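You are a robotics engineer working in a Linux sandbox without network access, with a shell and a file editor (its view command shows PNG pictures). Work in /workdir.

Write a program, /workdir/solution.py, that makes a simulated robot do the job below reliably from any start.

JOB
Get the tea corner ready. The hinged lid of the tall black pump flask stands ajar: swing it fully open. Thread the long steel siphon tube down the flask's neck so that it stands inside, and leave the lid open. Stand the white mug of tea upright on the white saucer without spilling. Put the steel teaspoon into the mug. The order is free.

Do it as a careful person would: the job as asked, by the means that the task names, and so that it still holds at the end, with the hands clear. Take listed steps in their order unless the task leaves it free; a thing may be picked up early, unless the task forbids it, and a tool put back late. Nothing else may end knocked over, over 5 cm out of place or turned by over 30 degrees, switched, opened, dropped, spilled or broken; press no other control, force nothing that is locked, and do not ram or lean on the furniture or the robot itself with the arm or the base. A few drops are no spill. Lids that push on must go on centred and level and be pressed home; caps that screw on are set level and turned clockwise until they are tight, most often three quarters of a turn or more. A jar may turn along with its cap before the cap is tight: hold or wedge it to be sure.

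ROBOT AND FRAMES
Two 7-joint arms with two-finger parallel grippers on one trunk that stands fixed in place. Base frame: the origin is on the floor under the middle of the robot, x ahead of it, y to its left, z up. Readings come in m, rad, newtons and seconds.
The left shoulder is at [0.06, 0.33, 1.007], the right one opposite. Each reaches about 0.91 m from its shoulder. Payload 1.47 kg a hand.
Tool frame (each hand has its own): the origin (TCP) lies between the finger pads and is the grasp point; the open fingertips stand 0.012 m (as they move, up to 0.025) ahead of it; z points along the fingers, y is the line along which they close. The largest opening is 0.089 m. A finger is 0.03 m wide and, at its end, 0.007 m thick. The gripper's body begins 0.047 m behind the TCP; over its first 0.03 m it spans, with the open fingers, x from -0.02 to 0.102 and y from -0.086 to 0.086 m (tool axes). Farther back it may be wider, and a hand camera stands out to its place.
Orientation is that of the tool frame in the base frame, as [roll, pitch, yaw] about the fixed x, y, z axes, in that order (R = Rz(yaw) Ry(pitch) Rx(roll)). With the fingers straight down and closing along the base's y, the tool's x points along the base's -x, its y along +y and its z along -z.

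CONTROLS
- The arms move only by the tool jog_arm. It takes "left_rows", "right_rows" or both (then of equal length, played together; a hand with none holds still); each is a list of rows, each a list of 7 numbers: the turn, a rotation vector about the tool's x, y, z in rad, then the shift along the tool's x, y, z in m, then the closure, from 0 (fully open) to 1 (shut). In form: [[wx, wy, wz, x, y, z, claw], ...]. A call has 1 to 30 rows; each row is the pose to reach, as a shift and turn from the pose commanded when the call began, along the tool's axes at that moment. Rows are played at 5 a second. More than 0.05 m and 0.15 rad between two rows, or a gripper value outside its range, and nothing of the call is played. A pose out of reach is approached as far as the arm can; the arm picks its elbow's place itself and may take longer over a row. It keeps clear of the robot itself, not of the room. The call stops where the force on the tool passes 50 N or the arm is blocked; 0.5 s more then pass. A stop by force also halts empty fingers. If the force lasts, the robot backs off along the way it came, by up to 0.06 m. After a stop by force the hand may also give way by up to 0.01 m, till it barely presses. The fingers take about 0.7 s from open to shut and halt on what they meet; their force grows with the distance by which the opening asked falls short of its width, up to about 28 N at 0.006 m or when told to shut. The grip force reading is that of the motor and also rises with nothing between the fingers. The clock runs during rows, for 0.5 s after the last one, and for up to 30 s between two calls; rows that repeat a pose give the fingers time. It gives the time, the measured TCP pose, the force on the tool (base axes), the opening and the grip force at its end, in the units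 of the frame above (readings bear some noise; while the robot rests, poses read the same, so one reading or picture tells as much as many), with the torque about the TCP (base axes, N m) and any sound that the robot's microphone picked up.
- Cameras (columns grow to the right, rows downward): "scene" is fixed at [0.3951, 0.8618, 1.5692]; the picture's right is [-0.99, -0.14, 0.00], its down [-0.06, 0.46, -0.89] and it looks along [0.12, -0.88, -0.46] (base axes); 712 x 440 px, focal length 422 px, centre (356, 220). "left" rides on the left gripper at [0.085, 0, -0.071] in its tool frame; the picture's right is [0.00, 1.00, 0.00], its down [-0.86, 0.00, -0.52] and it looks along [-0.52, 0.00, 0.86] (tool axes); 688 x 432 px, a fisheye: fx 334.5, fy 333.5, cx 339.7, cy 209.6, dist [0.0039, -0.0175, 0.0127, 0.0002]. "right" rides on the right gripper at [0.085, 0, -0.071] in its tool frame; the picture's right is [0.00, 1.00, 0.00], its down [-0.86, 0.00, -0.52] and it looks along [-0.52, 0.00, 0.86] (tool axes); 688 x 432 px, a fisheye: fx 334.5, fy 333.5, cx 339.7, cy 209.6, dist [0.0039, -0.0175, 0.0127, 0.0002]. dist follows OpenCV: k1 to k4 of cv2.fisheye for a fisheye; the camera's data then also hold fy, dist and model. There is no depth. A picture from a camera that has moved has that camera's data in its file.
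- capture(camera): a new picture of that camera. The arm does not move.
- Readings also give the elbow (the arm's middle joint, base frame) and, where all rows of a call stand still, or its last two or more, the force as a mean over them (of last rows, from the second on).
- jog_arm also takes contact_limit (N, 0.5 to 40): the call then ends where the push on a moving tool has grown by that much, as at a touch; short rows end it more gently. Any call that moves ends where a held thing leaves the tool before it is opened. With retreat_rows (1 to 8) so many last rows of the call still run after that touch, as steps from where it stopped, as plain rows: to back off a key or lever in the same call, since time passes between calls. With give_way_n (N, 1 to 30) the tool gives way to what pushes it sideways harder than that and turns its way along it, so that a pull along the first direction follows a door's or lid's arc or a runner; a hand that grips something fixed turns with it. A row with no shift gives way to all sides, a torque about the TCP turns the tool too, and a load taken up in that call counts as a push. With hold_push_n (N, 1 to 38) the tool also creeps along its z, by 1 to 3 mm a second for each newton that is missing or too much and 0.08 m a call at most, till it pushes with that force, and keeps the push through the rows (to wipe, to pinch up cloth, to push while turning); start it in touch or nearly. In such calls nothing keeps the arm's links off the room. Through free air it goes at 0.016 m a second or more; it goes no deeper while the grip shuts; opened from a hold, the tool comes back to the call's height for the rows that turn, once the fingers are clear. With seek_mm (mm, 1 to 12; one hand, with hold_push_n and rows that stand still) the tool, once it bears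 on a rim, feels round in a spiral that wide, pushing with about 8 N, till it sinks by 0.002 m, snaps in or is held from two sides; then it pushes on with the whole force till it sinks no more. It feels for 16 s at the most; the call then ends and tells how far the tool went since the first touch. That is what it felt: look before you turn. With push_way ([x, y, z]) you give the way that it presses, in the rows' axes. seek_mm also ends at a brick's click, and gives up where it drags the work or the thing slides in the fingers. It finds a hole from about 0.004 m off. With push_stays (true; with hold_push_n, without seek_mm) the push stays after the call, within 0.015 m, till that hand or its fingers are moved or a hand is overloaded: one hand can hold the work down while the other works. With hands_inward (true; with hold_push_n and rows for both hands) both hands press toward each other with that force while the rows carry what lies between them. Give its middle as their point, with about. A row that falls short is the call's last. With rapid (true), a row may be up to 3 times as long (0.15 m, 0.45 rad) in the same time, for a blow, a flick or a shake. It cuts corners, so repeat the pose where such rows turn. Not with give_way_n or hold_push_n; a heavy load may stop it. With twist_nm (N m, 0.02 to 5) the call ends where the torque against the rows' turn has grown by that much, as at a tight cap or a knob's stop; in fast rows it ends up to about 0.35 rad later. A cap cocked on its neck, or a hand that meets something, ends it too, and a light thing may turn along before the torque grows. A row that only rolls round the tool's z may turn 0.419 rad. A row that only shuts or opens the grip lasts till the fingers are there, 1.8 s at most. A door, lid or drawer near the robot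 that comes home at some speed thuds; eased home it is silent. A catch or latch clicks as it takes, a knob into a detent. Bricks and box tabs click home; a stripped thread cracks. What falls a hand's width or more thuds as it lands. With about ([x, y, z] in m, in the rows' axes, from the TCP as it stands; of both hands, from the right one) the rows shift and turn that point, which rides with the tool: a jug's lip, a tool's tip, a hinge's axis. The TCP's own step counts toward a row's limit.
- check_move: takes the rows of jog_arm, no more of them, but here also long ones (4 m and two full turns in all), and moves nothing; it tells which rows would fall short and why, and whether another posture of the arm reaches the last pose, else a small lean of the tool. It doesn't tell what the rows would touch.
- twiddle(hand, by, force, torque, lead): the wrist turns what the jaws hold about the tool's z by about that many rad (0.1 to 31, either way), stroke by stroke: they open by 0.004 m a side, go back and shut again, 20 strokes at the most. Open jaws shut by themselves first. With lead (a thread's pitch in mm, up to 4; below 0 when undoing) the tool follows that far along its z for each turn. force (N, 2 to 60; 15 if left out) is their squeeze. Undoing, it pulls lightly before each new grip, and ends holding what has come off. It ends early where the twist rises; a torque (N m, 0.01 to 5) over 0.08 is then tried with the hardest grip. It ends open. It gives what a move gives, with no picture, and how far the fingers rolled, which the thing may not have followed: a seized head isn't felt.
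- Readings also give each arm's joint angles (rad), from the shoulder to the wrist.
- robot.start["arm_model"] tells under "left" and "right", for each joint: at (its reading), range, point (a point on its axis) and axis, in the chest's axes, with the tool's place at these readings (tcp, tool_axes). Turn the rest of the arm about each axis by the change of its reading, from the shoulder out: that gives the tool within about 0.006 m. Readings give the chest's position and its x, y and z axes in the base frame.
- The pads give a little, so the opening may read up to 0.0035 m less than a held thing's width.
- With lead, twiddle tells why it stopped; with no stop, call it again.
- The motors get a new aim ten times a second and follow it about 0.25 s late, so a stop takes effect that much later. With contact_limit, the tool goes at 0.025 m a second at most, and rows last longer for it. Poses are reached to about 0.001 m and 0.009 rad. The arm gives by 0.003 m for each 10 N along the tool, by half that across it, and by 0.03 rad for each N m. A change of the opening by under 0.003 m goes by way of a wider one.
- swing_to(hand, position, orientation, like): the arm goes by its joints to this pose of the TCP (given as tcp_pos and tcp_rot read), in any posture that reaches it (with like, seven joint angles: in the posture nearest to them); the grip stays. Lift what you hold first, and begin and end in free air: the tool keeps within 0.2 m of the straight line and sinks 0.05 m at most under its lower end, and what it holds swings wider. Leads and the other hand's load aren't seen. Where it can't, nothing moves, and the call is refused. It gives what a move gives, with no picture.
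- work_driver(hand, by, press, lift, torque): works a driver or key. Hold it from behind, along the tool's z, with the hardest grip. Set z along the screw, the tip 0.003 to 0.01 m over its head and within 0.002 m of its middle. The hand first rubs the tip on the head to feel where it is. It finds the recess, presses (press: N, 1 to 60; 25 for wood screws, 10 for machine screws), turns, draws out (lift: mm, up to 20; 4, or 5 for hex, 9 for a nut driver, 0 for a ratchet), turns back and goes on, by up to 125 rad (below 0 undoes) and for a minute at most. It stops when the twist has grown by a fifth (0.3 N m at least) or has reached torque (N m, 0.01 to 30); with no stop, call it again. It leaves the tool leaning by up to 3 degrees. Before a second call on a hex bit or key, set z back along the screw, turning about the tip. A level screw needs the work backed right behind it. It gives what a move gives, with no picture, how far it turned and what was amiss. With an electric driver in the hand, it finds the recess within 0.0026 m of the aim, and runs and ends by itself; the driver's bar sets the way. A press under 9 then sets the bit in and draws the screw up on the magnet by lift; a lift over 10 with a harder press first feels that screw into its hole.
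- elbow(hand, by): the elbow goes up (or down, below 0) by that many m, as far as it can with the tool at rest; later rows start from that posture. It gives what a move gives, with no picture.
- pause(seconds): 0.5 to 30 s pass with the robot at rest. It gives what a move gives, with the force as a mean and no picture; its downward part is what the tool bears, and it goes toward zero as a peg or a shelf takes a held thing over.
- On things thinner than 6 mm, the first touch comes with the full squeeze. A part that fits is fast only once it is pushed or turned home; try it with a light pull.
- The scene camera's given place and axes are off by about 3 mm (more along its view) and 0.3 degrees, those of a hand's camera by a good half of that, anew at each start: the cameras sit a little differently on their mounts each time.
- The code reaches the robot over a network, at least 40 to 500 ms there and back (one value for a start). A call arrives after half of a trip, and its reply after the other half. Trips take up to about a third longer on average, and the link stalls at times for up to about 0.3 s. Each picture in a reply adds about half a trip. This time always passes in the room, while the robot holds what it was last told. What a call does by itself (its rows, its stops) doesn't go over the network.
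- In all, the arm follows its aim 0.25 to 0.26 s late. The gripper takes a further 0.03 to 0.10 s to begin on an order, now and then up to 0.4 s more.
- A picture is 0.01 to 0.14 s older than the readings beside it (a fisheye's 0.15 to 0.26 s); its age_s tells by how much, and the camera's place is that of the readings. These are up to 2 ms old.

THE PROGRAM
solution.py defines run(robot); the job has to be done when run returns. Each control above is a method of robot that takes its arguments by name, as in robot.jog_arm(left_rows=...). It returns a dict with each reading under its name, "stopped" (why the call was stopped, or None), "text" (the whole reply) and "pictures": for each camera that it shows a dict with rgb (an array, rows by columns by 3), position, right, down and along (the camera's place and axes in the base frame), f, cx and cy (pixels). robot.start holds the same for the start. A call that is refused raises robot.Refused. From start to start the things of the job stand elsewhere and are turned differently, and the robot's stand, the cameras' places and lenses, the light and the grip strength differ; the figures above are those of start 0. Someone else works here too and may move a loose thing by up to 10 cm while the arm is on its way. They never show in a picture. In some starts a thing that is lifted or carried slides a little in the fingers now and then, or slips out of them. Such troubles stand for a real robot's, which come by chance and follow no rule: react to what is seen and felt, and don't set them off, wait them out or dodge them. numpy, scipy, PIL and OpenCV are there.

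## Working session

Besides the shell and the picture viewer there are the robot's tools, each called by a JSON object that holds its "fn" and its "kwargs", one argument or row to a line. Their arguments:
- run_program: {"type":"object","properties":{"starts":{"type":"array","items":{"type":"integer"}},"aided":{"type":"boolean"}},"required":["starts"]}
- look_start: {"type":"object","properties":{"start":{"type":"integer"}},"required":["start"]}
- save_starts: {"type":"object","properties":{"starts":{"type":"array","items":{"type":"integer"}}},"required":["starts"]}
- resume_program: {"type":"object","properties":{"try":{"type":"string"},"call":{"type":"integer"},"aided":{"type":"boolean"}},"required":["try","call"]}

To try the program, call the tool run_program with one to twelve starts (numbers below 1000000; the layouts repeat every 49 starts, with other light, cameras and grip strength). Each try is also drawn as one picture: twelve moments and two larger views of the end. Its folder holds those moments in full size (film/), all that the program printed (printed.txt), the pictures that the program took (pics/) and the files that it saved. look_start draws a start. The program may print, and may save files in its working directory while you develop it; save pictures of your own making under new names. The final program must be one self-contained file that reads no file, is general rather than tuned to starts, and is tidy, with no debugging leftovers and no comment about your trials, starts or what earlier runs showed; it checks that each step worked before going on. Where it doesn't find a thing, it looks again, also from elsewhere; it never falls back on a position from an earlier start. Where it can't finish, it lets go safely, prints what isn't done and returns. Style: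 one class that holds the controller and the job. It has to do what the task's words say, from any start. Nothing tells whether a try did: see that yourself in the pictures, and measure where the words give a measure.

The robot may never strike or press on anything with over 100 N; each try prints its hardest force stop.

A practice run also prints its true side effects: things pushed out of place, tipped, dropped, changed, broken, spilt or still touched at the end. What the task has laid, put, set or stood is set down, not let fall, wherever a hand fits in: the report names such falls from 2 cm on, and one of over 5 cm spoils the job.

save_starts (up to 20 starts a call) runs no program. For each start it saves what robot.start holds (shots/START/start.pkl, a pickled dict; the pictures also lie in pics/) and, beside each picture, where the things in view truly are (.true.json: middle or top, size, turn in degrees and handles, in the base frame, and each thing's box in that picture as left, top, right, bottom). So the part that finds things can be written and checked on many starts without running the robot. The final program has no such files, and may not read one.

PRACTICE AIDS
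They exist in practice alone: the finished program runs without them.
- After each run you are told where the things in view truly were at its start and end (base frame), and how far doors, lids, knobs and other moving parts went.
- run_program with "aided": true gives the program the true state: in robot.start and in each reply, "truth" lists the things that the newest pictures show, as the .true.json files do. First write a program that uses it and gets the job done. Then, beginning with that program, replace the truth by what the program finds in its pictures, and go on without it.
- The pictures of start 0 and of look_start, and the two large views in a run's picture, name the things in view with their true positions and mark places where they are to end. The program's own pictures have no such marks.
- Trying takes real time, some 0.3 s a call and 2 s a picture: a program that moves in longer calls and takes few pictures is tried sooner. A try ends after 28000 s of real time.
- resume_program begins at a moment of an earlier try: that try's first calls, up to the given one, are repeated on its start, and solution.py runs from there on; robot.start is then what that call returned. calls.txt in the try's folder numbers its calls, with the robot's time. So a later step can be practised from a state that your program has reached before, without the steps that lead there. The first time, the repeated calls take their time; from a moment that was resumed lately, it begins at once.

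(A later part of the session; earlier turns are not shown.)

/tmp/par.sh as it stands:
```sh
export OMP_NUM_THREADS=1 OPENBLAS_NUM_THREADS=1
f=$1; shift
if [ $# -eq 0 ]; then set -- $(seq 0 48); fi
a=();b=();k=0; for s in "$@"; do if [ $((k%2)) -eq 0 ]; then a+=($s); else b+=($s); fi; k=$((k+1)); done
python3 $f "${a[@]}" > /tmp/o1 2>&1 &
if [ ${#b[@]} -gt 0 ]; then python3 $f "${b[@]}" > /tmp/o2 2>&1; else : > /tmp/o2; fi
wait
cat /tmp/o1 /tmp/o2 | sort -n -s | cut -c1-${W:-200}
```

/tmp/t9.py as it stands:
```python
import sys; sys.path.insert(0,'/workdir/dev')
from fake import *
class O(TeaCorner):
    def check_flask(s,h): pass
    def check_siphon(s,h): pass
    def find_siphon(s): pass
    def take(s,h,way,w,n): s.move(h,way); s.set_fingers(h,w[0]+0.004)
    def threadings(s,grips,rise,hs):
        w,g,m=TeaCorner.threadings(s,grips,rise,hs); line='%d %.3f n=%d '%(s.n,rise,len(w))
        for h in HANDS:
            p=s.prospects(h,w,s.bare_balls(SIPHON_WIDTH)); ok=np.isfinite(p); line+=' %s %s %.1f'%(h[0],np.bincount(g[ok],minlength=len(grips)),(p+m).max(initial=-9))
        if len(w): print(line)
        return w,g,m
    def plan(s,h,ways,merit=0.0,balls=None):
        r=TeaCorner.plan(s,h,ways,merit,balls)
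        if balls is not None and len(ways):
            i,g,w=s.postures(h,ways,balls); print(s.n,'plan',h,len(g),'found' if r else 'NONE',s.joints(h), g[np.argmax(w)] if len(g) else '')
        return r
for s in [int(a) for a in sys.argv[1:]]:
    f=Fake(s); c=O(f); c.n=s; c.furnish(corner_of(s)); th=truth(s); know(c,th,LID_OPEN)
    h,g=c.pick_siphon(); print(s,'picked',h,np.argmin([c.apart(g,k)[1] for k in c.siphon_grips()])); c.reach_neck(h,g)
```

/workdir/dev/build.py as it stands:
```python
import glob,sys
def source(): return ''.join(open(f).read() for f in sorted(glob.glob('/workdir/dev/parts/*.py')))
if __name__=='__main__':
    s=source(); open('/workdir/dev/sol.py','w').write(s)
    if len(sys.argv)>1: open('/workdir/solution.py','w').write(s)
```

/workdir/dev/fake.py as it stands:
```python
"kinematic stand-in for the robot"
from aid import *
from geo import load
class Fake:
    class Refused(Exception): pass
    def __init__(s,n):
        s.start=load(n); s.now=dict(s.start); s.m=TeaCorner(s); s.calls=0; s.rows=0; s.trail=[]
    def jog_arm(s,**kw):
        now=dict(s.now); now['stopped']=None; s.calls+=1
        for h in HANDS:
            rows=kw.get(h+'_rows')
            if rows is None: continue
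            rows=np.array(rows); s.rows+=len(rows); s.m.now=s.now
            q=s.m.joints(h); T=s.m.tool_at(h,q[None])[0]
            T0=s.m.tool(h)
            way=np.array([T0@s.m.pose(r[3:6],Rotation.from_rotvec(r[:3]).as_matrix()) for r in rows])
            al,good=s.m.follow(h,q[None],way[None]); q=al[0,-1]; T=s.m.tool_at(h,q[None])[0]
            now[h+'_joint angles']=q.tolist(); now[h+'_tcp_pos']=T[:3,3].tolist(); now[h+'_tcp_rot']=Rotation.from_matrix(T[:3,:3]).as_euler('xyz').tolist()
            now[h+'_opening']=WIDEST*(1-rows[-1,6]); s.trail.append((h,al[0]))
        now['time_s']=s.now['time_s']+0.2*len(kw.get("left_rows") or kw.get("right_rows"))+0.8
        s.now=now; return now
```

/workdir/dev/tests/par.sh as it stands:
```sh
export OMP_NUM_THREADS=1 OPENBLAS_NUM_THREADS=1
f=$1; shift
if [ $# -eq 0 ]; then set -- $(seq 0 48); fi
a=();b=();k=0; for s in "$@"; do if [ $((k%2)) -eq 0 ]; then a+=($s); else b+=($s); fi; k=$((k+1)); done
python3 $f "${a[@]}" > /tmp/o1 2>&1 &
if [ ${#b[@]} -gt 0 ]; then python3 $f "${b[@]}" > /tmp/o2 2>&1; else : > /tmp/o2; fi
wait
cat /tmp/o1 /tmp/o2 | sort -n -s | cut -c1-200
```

```bash
cd /workdir && diff -ru dev/old/parts_039 dev/parts; cat dev/tests/t9.py
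```

```text
diff -ru dev/old/parts_039/0_head.py dev/parts/0_head.py
--- dev/old/parts_039/0_head.py	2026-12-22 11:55:42.891193696 +0000
+++ dev/parts/0_head.py	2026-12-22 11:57:29.307685211 +0000
@@ -53,6 +53,7 @@
 CAMERA_SQUINT = 0.34
 WIDEST = 0.089
 FAR = 0.05
+KNOTS = [6, 20, 34]
 PIXEL = 0.00125
 # How like a thing a spot looks: by chance, enough for a closer look, and beyond doubt.
 CHANCE, LIKELY, SURE = 0.25, 0.42, 0.62
diff -ru dev/old/parts_039/1_core.py dev/parts/1_core.py
--- dev/old/parts_039/1_core.py	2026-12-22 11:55:42.892211507 +0000
+++ dev/parts/1_core.py	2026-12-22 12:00:43.710540529 +0000
@@ -291,18 +291,31 @@
         worth, safe = self.rate(hand, along, balls, alone)
         return index[safe], along[safe, 0], worth[safe]
 
+    def courses(self, hand, goals, bends):
+        """Tool poses toward the goal postures; a row of bends bows them in joint space and shifts them at three knots."""
+        start, part = self.joints(hand), np.linspace(0, 1, 41)
+        done = np.interp(part, (0, 0.12, 0.88, 1), (0, 0.04, 0.96, 1))[:, None]
+        q = start + done * (goals[:, None] - start) + np.sin(np.pi * done) * bends[:, None, :7]
+        shifts = np.array([np.interp(part, part[[0, *KNOTS, -1]], knot) for knot in np.eye(5)[1:4]]).T
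+        return self.shifted(self.tool_at(hand, q.reshape(-1, 7)).reshape(-1, len(part), 4, 4),
+                            0.15 * shifts @ bends[:, 7:].reshape(-1, 3, 3))
+
+    def inland(self, hand, goals):
+        """Bends that take a load, low at first, over random spots well inside the counter's edge."""
+        rand, count = self.rng.uniform, len(goals)
+        load = self.carry(self.courses(hand, goals, np.zeros((count, 16)))[:, KNOTS], self.load[hand][:, :3])
+        shifts = self.corner + rand((0.12, 0.1, 0), (0.28, 0.6, 0), (count, 1, 3)) - load.mean(2)
+        shifts *= rand([(0, 0.5, 0), (0.9, 0.9, 0), (0, 0, 0)], 1, (count, 3, 3))
+        lowest = load[..., 2].min(2) - COUNTER - 0.04
+        shifts[..., 2] = rand((0, 0.2, 1), (0.15, 1.1, 1.25), (count, 3)) * lowest[:, 2:] - lowest
+        return np.c_[np.zeros((count, 7)), shifts.reshape(-1, 9) / 0.15]
+
     def routes(self, hand, goals, bends, ways, balls):
-        """Tool routes toward the goal postures, with their worths and which are safe.
+        """Bent tool routes toward the goal postures, with their worths and which are safe.
 
-        A row of bends bows a route in joint space, and shifts the tool early, midway and late.
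         A load is best kept low, and the higher it is, the farther from the counter's edge and the sink.
         """
-        start, own, part = self.joints(hand), self.hand_balls(hand), np.linspace(0, 1, 41)
-        done = np.interp(part, (0, 0.12, 0.88, 1), (0, 0.04, 0.96, 1))[:, None]
-        q = start + done * (goals[:, None] - start) + np.sin(np.pi * done) * bends[:, None, :7]
-        shifts = np.array([np.interp(part, (0, 0.15, 0.5, 0.85, 1), knot) for knot in np.eye(5)[1:4]]).T
-        poses = self.shifted(self.tool_at(hand, q.reshape(-1, 7)).reshape(len(goals), -1, 4, 4),
-                             0.15 * shifts @ bends[:, 7:].reshape(-1, 3, 3))
+        start, own, poses = self.joints(hand), self.hand_balls(hand), self.courses(hand, goals, bends)
         gaps, places = self.hand_gap(poses, own, self.scenery()), poses[..., :3, 3]
         need = np.minimum.reduce([np.full(gaps.shape, 0.022)] + [
             np.minimum(gaps[:, [end]] - 0.003, 0.010) + 0.06 * np.linalg.norm(places - places[:, [end]], axis=-1)
@@ -311,12 +324,11 @@
         along, good = self.follow(hand, np.tile(start, (len(goals), 1)), np.concatenate([poses[:, 1:], ways[:, 1:]], 1))
         (going, clear), (there, safe) = self.rate(hand, along[:, 3:39:2], own), self.rate(hand, along[:, 39:], balls)
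         worth = (there + 0.4 * (going - 2) - 0.1 * np.linalg.norm(np.diff(along[:, :40], axis=1), axis=-1).sum(1)
-                 - 30 * lack.max(1) - 100 * lack.mean(1) - 1.0 * ~good)
+                 - 80 * lack.max(1) - 250 * lack.mean(1) - 1.0 * ~good)
         if len(self.load[hand]):
-            x, y, z = np.moveaxis(self.carry(poses, self.load[hand][:, :3]) - self.corner, -1, 0)
-            x, y, z = x.min(2), y.max(2), z.max(2) - COUNTER
-            brink = 0.08 + 0.4 * z
-            worth -= (40 * np.maximum(brink - x, 0) + 15 * np.maximum(brink + y - SINK, 0) + 3 * (z - z[:, :1])).mean(1)
+            x, y, z = np.moveaxis(self.carry(poses, self.load[hand][:, :3]) - self.corner - COUNTER * Z, -1, 0)
+            brink = 1 - np.tanh((np.minimum(x, SINK - y) - 0.02 - 0.3 * z) / (0.05 + 0.2 * np.abs(z)))
+            worth -= np.average(6 * brink + 3 * (z - z[:, :1]), 2, self.load[hand][:, 3]).mean(1)
         return poses[:, 1:], worth, good & clear & safe & ~lack.any(1)
 
     def plan(self, hand, ways, merit, balls):
@@ -330,8 +342,8 @@
         backs[:, 7:10], backs[:, 13:] = -0.3 * self.aim[hand][:3, 2], -0.5 * ways[index, 0, :3, 2]
         tries = [(goal, backs[goal] * back) for goal in order[:32] for back in (0, 1)]
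         if len(self.load[hand]):
-            tries += [(goal, np.r_[np.zeros(7), early * X, early / 2 * X, 0, 0, 0])
-                      for goal in order[:32] for early in (0.4, 0.8)]
+            picked = np.repeat(order[:80], 6)
+            tries += zip(picked, self.inland(hand, goals[picked]))
         for generation in range(60 if len(order) else 0):
             picked, bends = (np.array(part) for part in zip(*tries))
             routes, worth, safe = self.routes(hand, goals[picked], bends, ways[index[picked]], balls)
@@ -339,7 +351,7 @@
             k = np.argmax(worth + 1000 * safe)
             if safe[k] and (best is None or worth[k] > best[0]):
                 best = worth[k], index[picked[k]], routes[k]
-            if best and best[0] > hope.max() - 0.3 - 0.15 * generation:
+            if best and best[0] > hope.max() - 0.3 - (0.04 if len(self.load[hand]) else 0.15) * generation:
                 break
             bred = sorted(bred + list(zip(worth + safe, tries)), key=lambda entry: -entry[0])[:12]
             tries = [(goal, bend + self.rng.normal(0, spread, 16) * (self.rng.random(16) < 0.5))
diff -ru dev/old/parts_039/3b_job.py dev/parts/3b_job.py
--- dev/old/parts_039/3b_job.py	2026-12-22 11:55:42.894022448 +0000
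+++ dev/parts/3b_job.py	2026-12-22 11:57:29.307943652 +0000
@@ -237,7 +237,7 @@
         hand, k = self.approach(ways, {hand: worth[hand][grip] + merit for hand in HANDS}, SIPHON_OPENING, "to the siphon")
         self.take(hand, "siphon", ways[k], (0.038, 0.052))
         self.hold(hand, "siphon", self.frames["siphon"])
-        self.move(hand, [self.shifted(self.aim[hand], 0.02 * Z), self.shifted(ways[k, 0], 0.01 * Z)], step=0.012)
+        self.move(hand, [self.shifted(self.aim[hand], 0.02 * Z)], step=0.008)
         return hand
 
     def reach_neck(self, hand):
"whole job with true places plus noise and real looks: counts planning failures"
import sys; sys.path.insert(0,'/workdir/dev')
from fake import *
import sol
class O(TeaCorner):
    def confirm(s,h): pass
    def check(s,n,h): pass
    def watch(s): pass
    def capture(s,c): return SimpleNamespace(position=s.carry(s.tool(c),CAMERA_AT))
    def from_above(s,v): return v
    def search_flask(s,v,f): return np.r_[lidframe(s.th),s.true_lid]+s.noise.normal(0,1,4)*(.0025,.0025,.02,.008),2
    def search(s,n,plans,known=None): return s.true[n]+s.noise.normal(0,1,3)*(.002,.002,.015),1
    def take(s,h,n,way,w): s.move(h,way); s.claw[h]=1-(w[0]+0.008)/WIDEST; s.jog(h,[s.aim[h]]); s.trail=[s.aim[h]]; s.notes.append(n[:3]+':'+h[0])
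    def reach_lid(s):
        r=TeaCorner.reach_lid(s); s.true_lid=min(r[3],LID_OPEN); s.notes.append('lid:%s%.0f/%.0f'%(r[0][0],r[2]*1000,np.degrees(r[3]))); return r
    def release(s,h):
        n=TeaCorner.release(s,h); s.true[n]=s.places[n]; return n
    def carry_mug(s,h,p): s.move(h,p); return True
    def ease(s,h,p,limit,step=0): s.move(h,p); return 0.005
    def neck_is_covered(s): return True
    def tea_hidden(s,v): return 0.1
    def run_up(s,*a): s.notes.append('RUN'); return TeaCorner.run_up(s,*a)
    def reach_neck(s,h):
        w=TeaCorner.reach_neck(s,h); s.notes.append('r%.0f'%(1000*list(RISES)[10-len(w)])); return w
for s in [int(a) for a in sys.argv[1:]] or range(49):
    f=Fake(s%49); c=O(f); c.rng=np.random.default_rng(s); c.noise=np.random.default_rng(s+1); c.notes=[]; furnish(c,s%49); c.th=th=truth(s%49); know(c,th); t0=time.time()
    c.true=dict(c.places); c.true_lid=c.lid; sol.print=lambda t: c.notes.append('['+t[9:].replace('no safe way found','NW')+']')
    for sp in SPOTS[:2]: c.look_over(sp)
    ok=[c.attempt(*x) for x in ((c.lid_is_open,c.swing_lid),(c.siphon_is_in,c.thread_siphon),(c.mug_is_placed,c.place_mug),(c.spoon_is_in,c.place_spoon),(c.mug_is_placed,c.place_mug),(c.lid_is_open,c.swing_lid))]
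    print(s,s%49,'ok' if all(ok) else 'FAIL%s'%ok,*c.notes,'%.0fs'%(time.time()-t0),flush=True)
```

```bash
cd /workdir && python3 dev/build.py && time timeout 560 bash dev/tests/par.sh dev/tests/t9.py 0 7 8 25 38 14 40 32 21 3 11 17; awk 'length>130' dev/sol.py
```

```text
0 0 ok lid:r0/96 sip:r sip:r r16 mug:l spo:l 24s
3 3 ok lid:r0/96 sip:r r45 mug:l spo:l 17s
7 7 ok lid:r0/96 sip:r r45 mug:l spo:l 24s
8 8 ok lid:r0/96 sip:r r16 mug:l spo:l 17s
11 11 ok lid:r0/96 sip:r r16 mug:l spo:l 17s
14 14 ok lid:r75/96 fla:r sip:r r45 mug:l spo:l 18s
17 17 ok lid:r0/96 sip:r r16 mug:l spo:l 14s
21 21 ok lid:r75/96 fla:r sip:r r60 mug:l spo:l 15s
25 25 ok lid:l0/96 sip:r r16 mug:l spo:l 21s
32 32 ok lid:r0/96 sip:r r30 mug:l spo:l 16s
38 38 ok lid:r0/96 sip:r r16 mug:l spo:l 21s
40 40 ok lid:r0/96 sip:r r16 mug:l spo:l 19s
real	1m52.408s
user	3m25.390s
sys	0m12.096s
```

```bash
cd /workdir && cat dev/parts/0_head.py dev/parts/1_core.py | head -420
```

```text
"""Gets the tea corner ready: lid open, siphon in the flask, mug on the saucer, spoon in the mug."""
from contextlib import suppress
from itertools import product
from types import SimpleNamespace

import cv2
import numpy as np
from scipy.spatial.transform import Rotation

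HANDS = ("left", "right")
X, Y, Z = np.eye(3)
COUNTER, SINK = 0.900, 0.768

# The kitchen's fittings, measured from the corner where the counter's front edge meets the side wall.
# A solid is a box (x0, x1, y0, y1, z0, z1) or a post (x, y, radius, z0, z1).
ROOM = {
    "counter": [(0.0, 0.7, 0.0, 2.5, 0.0, COUNTER)],
    "walls": [(-1.5, 0.8, -0.3, -0.015, 0.0, 2.6), (0.0, 0.7, -0.1, 0.005, 0.0, 0.985), (0.56, 0.9, -0.3, 2.5, 0.0, 2.6)],
    "cabinet": [(-0.03, 0.7, -0.1, 0.335, 1.497, 2.6)],
    "tap": [(0.40, 0.6, 0.82, 1.17, COUNTER, 1.26)],
    "bottles": [(0.376, 0.534, 0.044, COUNTER, 1.13), (0.376, 0.534, 0.025, 1.13, 1.197),
                (0.453, 0.608, 0.044, COUNTER, 1.197), (0.523, 0.503, 0.044, COUNTER, 1.197),
                (0.478, 0.700, 0.056, COUNTER, 1.125)],
    "unseen": [(0.0, 0.6, 0.0, 0.8, COUNTER, 1.0)],
}
# The parts of the counter that are looked over, one after another.
SPOTS = [(0.22, 0.66), (0.15, 0.36), (0.08, 0.56), (0.32, 0.42), (0.12, 0.14), (0.40, 0.20)]
# Where the granite ends: (from, to, way onto the granite, way off it).
GRANITE_BORDERS = [
    ((0.0, 0.03, 0.888), (0.0, 0.72, 0.888), (1, 0, 0.3), (-0.5, 0, -1)),
    ((0.02, -0.015, 0.983), (0.5, -0.015, 0.983), (0, 1, -0.5), (0, -0.5, 1)),
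    ((0.07, SINK, COUNTER), (0.4, SINK, COUNTER), (0, -1, 0), (0, 1, 0)),
    ((0.027, 0.82, COUNTER), (0.027, 1.2, COUNTER), (-0.5, 0, 0), (1, 0, 0)),
]

# Balls that enclose the right arm, stretched upright: (link, x, y, z from the shoulder, radius).
ARM_BALLS = np.array([
    (1, 0, .095, 0, .055), (1, 0, .09, .12, .052), (1, 0, .045, .125, .054), (1, 0, 0, .14, .056),
    (1, 0, 0, .19, .052), (2, .02, 0, .24, .052), (2, .052, 0, .293, .056), (2, .052, -.045, .293, .05),
    (3, .052, -.09, .293, .05), (3, .012, -.095, .335, .044), (3, -.025, -.085, .38, .048),
    (3, -.025, -.04, .385, .048), (3, -.025, 0, .40, .05), (3, -.025, 0, .45, .046),
    (4, -.025, 0, .50, .046), (4, -.025, -.04, .54, .044), (4, -.025, -.075, .585, .04),
    (4, -.025, -.07, .635, .046), (5, -.025, -.03, .635, .044), (5, -.025, 0, .635, .046),
    (5, -.065, 0, .635, .046)])
# Balls that enclose the hand's camera, its body and the wrist's end, in the tool frame.
HAND_BALLS = np.array([
    (.089, 0, -.088, .026), (.055, 0, -.11, .016), (-.041, 0, -.10, .026), (-.041, 0, -.118, .026),
    *[(x, y, -.057, .011) for x in (-.012, .012) for y in (-.041, -.014, .014, .041)],
    (0, 0, -.074, .025), (0, .029, -.074, .025), (0, -.029, -.074, .025), (0, .021, -.10, .033),
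    (0, -.021, -.10, .033), (0, .011, -.135, .039), (0, -.011, -.135, .039), (0, 0, -.165, .044),
    (0, 0, -.205, .044), (0, 0, -.25, .048)])
CAMERA_AT = np.array([0.085, 0.0, -0.071])
CAMERA_SQUINT = 0.34
WIDEST = 0.089
FAR = 0.05
KNOTS = [6, 20, 34]
PIXEL = 0.00125
# How like a thing a spot looks: by chance, enough for a closer look, and beyond doubt.
CHANCE, LIKELY, SURE = 0.25, 0.42, 0.62
# What may stand between a camera and each thing, or be taken for it.
HIDERS = {"mug": ("bottles", "flask", "lid"), "saucer": ("bottles", "flask", "lid", "mug"),
          "siphon": ("bottles", "flask", "lid", "mug"), "spoon": ("bottles", "flask", "lid", "mug", "siphon")}

# The flask, in a frame on the floor under its axis with x toward the spout; the lid, in a frame on its hinge.
FLASK = [(0, 0, .072, COUNTER, 1.148), (.06, .135, -.027, .027, 1.125, 1.177), (.023, .06, -.006, .006, 1.175, 1.193),
         (-.107, -.06, -.011, .011, .99, 1.13), (-.08, -.056, -.02, .02, 1.14, 1.187)]
LID = [(.068, 0, .067, 0, .04), (.068, 0, .024, -.014, .048), (.12, .165, -.027, .027, .005, .035),
       (.16, .198, -.022, .022, .005, .02)]
# Their outlines: (radius, z) of body, steel band, collar, lid and plunger; half the corners of handle, spout and beak.
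FLASK_RINGS = [[(.071, .901), (.069, .92), (.0677, 1.01), (.0662, 1.1116)], [(.072, 1.1116), (.072, 1.13)],
               [(.0668, 1.13), (.0636, 1.1762)], [(.063, 0), (.063, .0274), (.0506, .039), (.032, .0434)],
               [(.0214, 0), (.0214, -.008)]]
FLASK_HALVES = [[(x, .0045, z) for x in xs for z in zs] for xs, zs in
                [((-.066, -.097), (.997, 1.005)), ((-.094, -.102), (1.002, 1.117)), ((-.066, -.097), (1.114, 1.122))]]
FLASK_HALVES += [[(x, y, z) for x, y, zs in sections for z in zs] for sections in
                 [[(.06, .025, (1.14, 1.1744)), (.1114, .0176, (1.14, 1.1744)), (.13, .011, (1.136, 1.1706))],
                  [(.12, .027, (.0044, .03)), (.152, .021, (.006, .019)), (.194, .014, (.005,))]]]
HINGE = np.array([-0.068, 0.0, 1.179])
LID_OPEN, LID_SLACK = np.radians(95), np.radians(4)
NECK = 1.150

# The siphon, in a frame on its flange with z from the tip to the head: (z, radius) of balls that enclose it.
SIPHON_BALLS = np.array([(0, 0, z, r) for z, r in [(.016, .02), (-.006, .026), (-.02, .017)]]
                        + [(0, 0, z, .007) for z in np.linspace(-.04, -.205, 10)])
SIPHON_LENGTH, SIPHON_WIDTH, SIPHON_SEAT, SIPHON_OPENING = 0.2105, 0.047, 0.016, 0.064
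SIPHON_LYING = (0, 0, 0.0245), Rotation.from_euler("y", 84.3, degrees=True).as_matrix()
# How far short of its seat the siphon may be let go where the hand does not fit in, and what that costs.
RISES = {0.016: 0.0, 0.03: 0.8, 0.045: 2.0, 0.06: 3.9, 0.08: 6.4, 0.11: 9.4}
MUG_RADIUS, MUG_HEIGHT, MUG_CARRY, MUG_PULL = 0.0385, 0.089, 0.042, 1.6
MUG_HANDLE = np.array([(.044, 0, .074), (.053, 0, .074), (.061, 0, .071), (.067, 0, .063), (.069, 0, .052),
                       (.069, 0, .042), (.066, 0, .032), (.059, 0, .025), (.05, 0, .021)])
MUG_BALLS = np.array([(0, 0, .03, .042), (0, 0, .06, .042), (.058, 0, .05, .024)])
SAUCER_RADIUS, SAUCER_HEIGHT, SAUCER_FLOOR = 0.081, 0.021, 0.006
SPOON_LENGTH, SPOON_OPENING = 0.140, 0.036
SPOON_BALLS = np.array([(x, 0, .008, r) for x, r in [(-.06, .01), (-.02, .008), (.005, .008), (.03, .012), (.052, .018)]])
BALLS = {"siphon": SIPHON_BALLS, "mug": MUG_BALLS, "spoon": SPOON_BALLS}
# The stretches along which the long things can be pinched, from the heavy end on.
SHAFTS = {"siphon": [(0, 0, -.05), (0, 0, -.19)], "spoon": [(.008, 0, .011), (-.047, 0, .002)]}
PINCH_OPENING = 0.028
SHAPES = {"siphon": [(0, 0, 0.024, -0.025, 0.027), (0, 0, 0.005, -SIPHON_LENGTH, 0)],
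          "mug": [(0, 0, MUG_RADIUS, 0, MUG_HEIGHT), (0.03, 0.079, -0.009, 0.009, 0.015, 0.085)],
          "saucer": [(0, 0, SAUCER_RADIUS, 0, SAUCER_HEIGHT)], "spoon": [(-0.07, 0.07, -0.014, 0.014, 0, 0.014)]}
LACKS = {"lid": "the flask's lid is not seen fully open", "siphon": "the siphon is not seen in the flask",
         "mug": "the mug is not seen on the saucer", "spoon": "the spoon is not seen in the mug"}


class Trouble(Exception):
    """A step did not go as it should."""


class NoWay(Trouble):
    """No safe way was found for a move."""


class Lost(Trouble):
    """A thing is nowhere to be seen."""


class TeaCorner:
    """The controller and the job."""

    def __init__(self, robot):
        self.robot = robot
        self.now = robot.start
        self.rng = np.random.default_rng(0)
        self.chest = np.array(self.now["chest position"], float)
        self.chain = {hand: self.read_chain(hand) for hand in HANDS}
        self.aim = {hand: self.tool(hand) for hand in HANDS}
        self.claw = {hand: 0.0 for hand in HANDS}
        self.load = {hand: np.zeros((0, 4)) for hand in HANDS}
        self.held, self.grip, self.width, self.trail = None, np.eye(4), 0.0, []
        self.solids, self.places, self.frames = {}, {}, {}
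        self.scenes, self.lifted = [], set()
        self.corner, self.lid = np.zeros(3), 0.0
        self.resting = {hand: True for hand in HANDS}
        self.trunk = [self.post(-0.10, 0.0, 0.035, 0.7, 1.55), self.box(-0.14, 0.01, -0.09, 0.09, 1.49, 1.60),
                      self.box(-0.17, 0.17, -0.48, 0.48, 0.0, 0.745)]

    # ---------------------------------------------------------------- geometry

    @staticmethod
    def unit(v):
        v = np.asarray(v, float)
        return v / np.linalg.norm(v, axis=-1, keepdims=True)

    @staticmethod
    def mesh(*choices):
        """All combinations of the choices, as one flat array for each."""
        return [part.ravel() for part in np.meshgrid(*choices)]

    @staticmethod
    def bearing(angle):
        return np.stack([np.cos(angle), np.sin(angle), np.zeros_like(angle, float)], -1)

    @staticmethod
    def pose(place=(0, 0, 0), axes=np.eye(3)):
        """4 x 4 poses from places and rotation matrices."""
        place = np.asarray(place, float)
        T = np.zeros(np.broadcast_shapes(place.shape[:-1], axes.shape[:-2]) + (4, 4))
        T[..., :3, :3], T[..., :3, 3], T[..., 3, 3] = axes, place, 1
        return T

    @staticmethod
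    def spin(axis, angle):
        """Rotation matrices about unit axes."""
        turn = np.asarray(angle, float)[..., None] * axis
        return Rotation.from_rotvec(turn.reshape(-1, 3)).as_matrix().reshape(turn.shape + (3,))

    @classmethod
    def facing(cls, heading, pitch, roll=0.0):
        """Tool axes with the fingers at this heading and pitch below level; at no roll the camera is beneath."""
        return cls.spin(Z, heading) @ cls.spin(Y, np.asarray(pitch) + np.pi / 2) @ cls.spin(Z, roll)

    @staticmethod
    def shifted(T, by):
        T = np.array(T, float)
        T[..., :3, 3] += by
        return T

    @staticmethod
    def carry(T, points):
        """Points of a pose's own frame, in the base frame."""
        return np.asarray(points, float) @ np.swapaxes(T[..., :3, :3], -1, -2) + (
            T[..., None, :3, 3] if T.ndim > 2 else T[:3, 3])

    @staticmethod
    def apart(A, B):
        """Distance and angle between two poses."""
        cosine = (np.trace(A[:3, :3].T @ B[:3, :3]) - 1) / 2
        return np.linalg.norm(A[:3, 3] - B[:3, 3]), np.arccos(np.clip(cosine, -1, 1))

    @staticmethod
    def between(A, B, count):
        """Evenly spaced poses after A, ending at B."""
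        turn = Rotation.from_matrix(A[:3, :3].T @ B[:3, :3]).as_rotvec()
        part = np.arange(1, count + 1)[:, None] / count
        poses = np.tile(np.eye(4), (count, 1, 1))
        poses[:, :3, :3] = A[:3, :3] @ Rotation.from_rotvec(part * turn).as_matrix()
        poses[:, :3, 3] = A[:3, 3] + part * (B[:3, 3] - A[:3, 3])
        return poses

    @classmethod
    def trace(cls, poses, step, turn):
        """The way through these poses in short steps, without its first pose."""
        parts = []
        for A, B in zip(poses[:-1], poses[1:]):
            distance, angle = cls.apart(A, B)
            parts.append(cls.between(A, B, int(np.ceil(max(distance / step, angle / turn, 1.0) - 1e-6))))
        return np.concatenate(parts)

    def climb(self, score, rows, spread, rounds, brood, shrink=0.8):
        """Betters each row of parameters by random steps that shrink; gives the rows and their scores, best first."""
        rows, values, each = np.array(rows, float), score(rows), np.arange(len(rows))
        for k in range(rounds):
            steps = self.rng.normal(0, 1, (len(rows), brood, rows.shape[1])) * self.rng.uniform(0.2, 1.2, (brood, 1))
            tries = rows[:, None] + steps * spread * shrink ** k
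            scores = score(tries.reshape(-1, rows.shape[1])).reshape(len(rows), brood)
            better = scores.max(1) > values
            rows[better], values[better] = tries[each, scores.argmax(1)][better], scores.max(1)[better]
        order = np.argsort(-values)
        return rows[order], values[order]

    # ---------------------------------------------------------------- solids to keep clear of

    @classmethod
    def box(cls, x0, x1, y0, y1, z0, z1, frame=np.eye(4)):
        low, high = np.array([x0, y0, z0]), np.array([x1, y1, z1])
        return frame @ cls.pose((low + high) / 2), (high - low) / 2, None

    @classmethod
    def post(cls, x, y, radius, z0, z1, frame=np.eye(4), bore=None):
        middle = 0.0 if bore is None else (radius + bore) / 2
        return frame @ cls.pose((x, y, (z0 + z1) / 2)), np.array([radius - middle, (z1 - z0) / 2]), middle

    @staticmethod
    def gap(solids, centres, radii):
        """For each group of balls, the distance to the nearest solid, up to FAR."""
        groups = np.ascontiguousarray(centres.reshape(-1, *centres.shape[-2:]).T, np.float32)
        radii, least = np.float32(radii)[:, None], np.full(groups.shape[2], FAR)
        low, high = (groups - radii).min(1).T - FAR, (groups + radii).max(1).T + FAR
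        for frame, half, middle in solids:
            extent = np.abs(frame[:3, :3]) @ (half if middle is None else half[[0, 0, 1]] + (middle, middle, 0))
            near = ((low < frame[:3, 3] + extent) & (high > frame[:3, 3] - extent)).all(1)
            if near.any():
                x, y, z = np.float32(frame[:3, :3].T) @ (groups[..., near].reshape(3, -1) - np.float32(frame[:3, 3:]))
                sides = (x, y, z) if middle is None else (np.sqrt(x * x + y * y) - float(middle), z)
                parts = [np.abs(side) - float(size) for side, size in zip(sides, half)]
                outside = np.sqrt(sum(np.maximum(part, 0) ** 2 for part in parts))
                gaps = (outside + np.minimum(np.maximum.reduce(parts), 0)).reshape(len(radii), -1) - radii
                least[near] = np.minimum(least[near], gaps.min(0))
        return least.reshape(centres.shape[:-2])

    def scenery(self, skip=()):
        return [solid for name, solids in self.solids.items() if name not in skip for solid in solids]

    @classmethod
    def build(cls, shape, frame=np.eye(4)):
        return [(cls.box if len(sizes) == 6 else cls.post)(*sizes, frame) for sizes in shape]

    # ---------------------------------------------------------------- the arms' model

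    def read_chain(self, hand):
        """The arm's joint lines, tool pose and balls with all joints at zero."""
        model = self.now["arm_model"][hand]
        lines = np.stack([np.c_[self.unit(model["axis"]), np.zeros(7)], np.c_[model["point"] + self.chest, np.ones(7)]], 2)
        links = self.links(self.twists(lines), -np.array([model["at"]]))[0]
        tool = self.pose(model["tcp"] + self.chest, Rotation.from_matrix(np.transpose(model["tool_axes"])).as_matrix())
        lines = links @ lines
        return SimpleNamespace(
            lines=lines, twists=self.twists(lines), tool=links[6] @ tool, range=np.array(model["range"]),
            base=lines[0, :3, 1], shoulder=lines[1, :3, 1],
            balls=lines[0, :3, 1] + ARM_BALLS[:, 1:4] * (1, 1 if hand == "right" else -1, 1))

    @staticmethod
    def twists(lines):
        twists = np.zeros((len(lines), 4, 4))
        twists[:, :3, :3] = np.cross(np.eye(3), lines[:, None, :3, 0])
        twists[:, :3, 3] = np.cross(lines[:, :3, 1], lines[:, :3, 0])
        return twists

    @staticmethod
    def links(twists, q):
        """How far each link has moved from the posture of these twists, for rows of joint angles."""
        terms = np.stack([np.broadcast_to(np.eye(4), twists.shape), twists, twists @ twists], 1).reshape(7, 3, 16)
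        links = (np.stack([np.ones_like(q.T), np.sin(q.T), 1 - np.cos(q.T)], 2) @ terms).reshape(7, -1, 4, 4)
        for k in range(1, 7):
            links[k] = links[k - 1] @ links[k]
        return np.swapaxes(links, 0, 1)

    def tool_at(self, hand, q):
        return self.links(self.chain[hand].twists, q)[:, 6] @ self.chain[hand].tool

    def solve(self, hand, q, goals, rounds):
        """Joint angles for the goals by least joint motion, as the arm itself finds them, and which are met."""
        chain, q, unmet = self.chain[hand], q.copy(), np.arange(len(q))
        for k in range(rounds + 1):
            links = self.links(chain.twists, q[unmet])
            tool = links[:, 6] @ chain.tool
            turn = goals[unmet, :3, :3] @ np.swapaxes(tool[:, :3, :3], 1, 2)
            axis = (turn - np.swapaxes(turn, 1, 2))[:, [2, 0, 1], [1, 2, 0]]
            sine = np.linalg.norm(axis, axis=1) + 1e-12
            angle = np.arctan2(sine, np.trace(turn, axis1=1, axis2=2) - 1)
            error = np.c_[goals[unmet, :3, 3] - tool[:, :3, 3], axis * (angle / sine)[:, None]]
            off = np.linalg.norm(error, axis=1) > 5e-4
            unmet = unmet[off]
            if k == rounds or not len(unmet):
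                return q, np.bincount(unmet, minlength=len(q)) == 0
            axes, points = np.moveaxis(links[off, :, :3] @ chain.lines, -1, 0)
            Jt = np.concatenate([np.cross(axes, tool[off, None, :3, 3] - points), axes], 2)
            step = (Jt @ np.linalg.solve(np.swapaxes(Jt, 1, 2) @ Jt + 2e-4 * np.eye(6), error[off, :, None]))[..., 0]
            step *= np.minimum(1, 0.5 / (np.abs(step).max(1, keepdims=True) + 1e-9))
            q[unmet] = np.clip(q[unmet] + step, *chain.range.T)

    def follow(self, hand, q, ways):
        """The postures that arms starting at q pass through along their ways, and which ways can be followed."""
        postures, good = [], np.ones(len(q), bool)
        for k in range(ways.shape[1]):
            after, met = self.solve(hand, q, ways[:, k], 5)
            good &= met & (np.abs(after - q).max(1) < 0.6)
            q = after
            postures.append(q)
        return np.stack(postures, 1), good

    def slack(self, hand, q):
        """How far the joints are from their ends, the elbow from being stretched, shoulder and wrist from locking."""
        limits, unlocked = self.chain[hand].range, np.hypot(np.sin(q[..., [1, 5]]), np.cos(q[..., [2, 4]]))
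        margins = q - limits[:, 0], limits[:, 1] - q, q[..., [3]] - 0.50, 2 * unlocked - (0.5, 0.25)
        return np.concatenate(margins, -1).min(-1)

    def spare_reach(self, poses, hands=HANDS):
        """Roughly how much farther than to these tool poses the nearest of these hands could reach."""
        wrists = poses[..., :3, 3] - 0.246 * poses[..., :3, 2]
        return 0.71 - np.min([np.linalg.norm(wrists - self.chain[hand].shoulder, axis=-1) for hand in hands], 0)

    @staticmethod
    def fingertip(opening):
        """How far the fingertips stand ahead of the TCP at this opening."""
        return np.sqrt(0.055 ** 2 - (opening / 2 - 0.009) ** 2) - 0.0295

    def finger_balls(self, opening):
        tip, half, part = self.fingertip(opening), opening / 2, max(opening, 0.0) / WIDEST
        balls = [(x, half + 0.0035, tip - back, 0.0045) for x, back in
                 ((-0.011, 0.004), (0, 0.004), (0.011, 0.004), (-0.011, 0.014), (0.011, 0.014))]
        balls += [(x, half + 0.007, tip - back, 0.009) for x in (-0.007, 0.007) for back in (0.022, 0.036)]
        knuckle = np.array([0, 0.043 + 0.034 * part ** 0.75, -0.040 - 0.028 * part ** 1.6, 0.012])
        balls += [knuckle, (knuckle + (0, half + 0.007, tip - 0.046, 0.014)) / 2]
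        return np.concatenate([np.array(balls) * (1, side, 1, 1) for side in (-1, 1)])

    def bare_balls(self, opening):
        return np.concatenate([HAND_BALLS, self.finger_balls(opening)])

    def hand_balls(self, hand):
        return np.concatenate([self.bare_balls(self.opening(hand)), self.load[hand]])

    def hand_gap(self, poses, balls, solids):
        return self.gap(solids, self.carry(poses, balls[:, :3]), balls[:, 3])

    def arm_balls(self, hand, q):
        chain = self.chain[hand]
        links = self.links(chain.twists, q)
        moved = links[:, ARM_BALLS[:, 0].astype(int), :3]
        return (moved[..., :3] @ chain.balls[..., None])[..., 0] + moved[..., 3], links[:, 6] @ chain.tool

    def limb(self, hand, laden=True):
        """Centres and radii of the balls that enclose an arm and its hand as they stand."""
        balls = self.hand_balls(hand) if laden else self.bare_balls(self.opening(hand))
        arm = self.arm_balls(hand, self.joints(hand)[None])[0][0]
        return np.r_[arm, self.carry(self.tool(hand), balls[:, :3])], np.r_[ARM_BALLS[:, 4], balls[:, 3] + 0.002]

    @staticmethod
    def ball_gap(centres, radii, others, other_radii):
        """For each group of balls, the distance to the nearest of the other balls."""
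        centres, others = np.float32(centres), np.float32(others)
        gaps = centres @ np.swapaxes(-2 * others, -1, -2)
        gaps += (centres ** 2).sum(-1)[..., None] + 1e-5
        gaps += (others ** 2).sum(-1)[..., None, :]
        return (np.sqrt(gaps, out=gaps) - np.float32(radii[:, None] + other_radii)).min((1, 2))

    def arm_gap(self, hand, q, balls, solids, alone=False):
        """The arm's least distance to the solids, and that of arm and hand to the robot itself."""
        arm, tool = self.arm_balls(hand, q)
        grip, upper = self.carry(tool, balls[:, :3]), ARM_BALLS[:, 0] < 4
        centres, radii = np.concatenate([arm, grip], 1), np.r_[ARM_BALLS[:, 4], balls[:, 3]]
        columns = [self.post(*chain.base[:2], 0.065, 0.7, 1.06) for chain in self.chain.values()]
        body = [self.gap(self.trunk, centres, radii) - 0.01, self.gap(columns, centres[:, 5:], radii[5:]),
                self.ball_gap(grip, balls[:, 3], arm[:, upper], ARM_BALLS[upper, 4]),
                self.ball_gap(grip[:, :1], balls[:1, 3], arm[:, ~upper], ARM_BALLS[~upper, 4]) + 0.01]
        if not alone:
            body.append(self.ball_gap(centres, radii, *self.limb(self.other(hand))))
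        return np.minimum(self.gap(solids, arm, ARM_BALLS[:, 4]), np.minimum.reduce(body) - 0.015)

    # ---------------------------------------------------------------- planning

    def rate(self, hand, along, balls, alone=False):
        """The worth of runs of postures, from the room and the joint travel that they leave, and which are safe."""
        room = self.arm_gap(hand, along.reshape(-1, 7), balls, self.scenery(), alone).reshape(along.shape[:2]).min(1)
        slack = self.slack(hand, along).min(1)
        return np.minimum(room, 0.035) / 0.035 + np.minimum(slack, 0.35) / 0.35, (room > 0.003) & (slack > 0.04)

    def postures(self, hand, ways, balls, alone=False):
        """First postures from which the arm can follow these tool ways: the ways' indices, postures and worths."""
        limits, seeds = self.chain[hand].range, int(np.clip(1200 // max(len(ways), 1), 8, 200))
        q = self.rng.uniform(limits[:, 0] * 0.8, limits[:, 1] * 0.8, (len(ways), seeds, 7))
        q[:, :seeds // 2] = self.joints(hand) + self.rng.normal(0, 0.5, (len(ways), seeds // 2, 7))
        q[:, 0] = self.joints(hand)
        index = np.repeat(np.arange(len(ways)), seeds)
        q, met = self.solve(hand, q.reshape(-1, 7), ways[index, 0], 25)
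        met &= self.slack(hand, q) > 0.04
        met[met] = self.rate(hand, q[met, None], balls, alone)[1]
        along, good = self.follow(hand, q[met], ways[index[met]])
        index, along = index[met][good], along[good]
        worth, safe = self.rate(hand, along, balls, alone)
        return index[safe], along[safe, 0], worth[safe]

    def courses(self, hand, goals, bends):
        """Tool poses toward the goal postures; a row of bends bows them in joint space and shifts them at three knots."""
        start, part = self.joints(hand), np.linspace(0, 1, 41)
        done = np.interp(part, (0, 0.12, 0.88, 1), (0, 0.04, 0.96, 1))[:, None]
        q = start + done * (goals[:, None] - start) + np.sin(np.pi * done) * bends[:, None, :7]
        shifts = np.array([np.interp(part, part[[0, *KNOTS, -1]], knot) for knot in np.eye(5)[1:4]]).T
```

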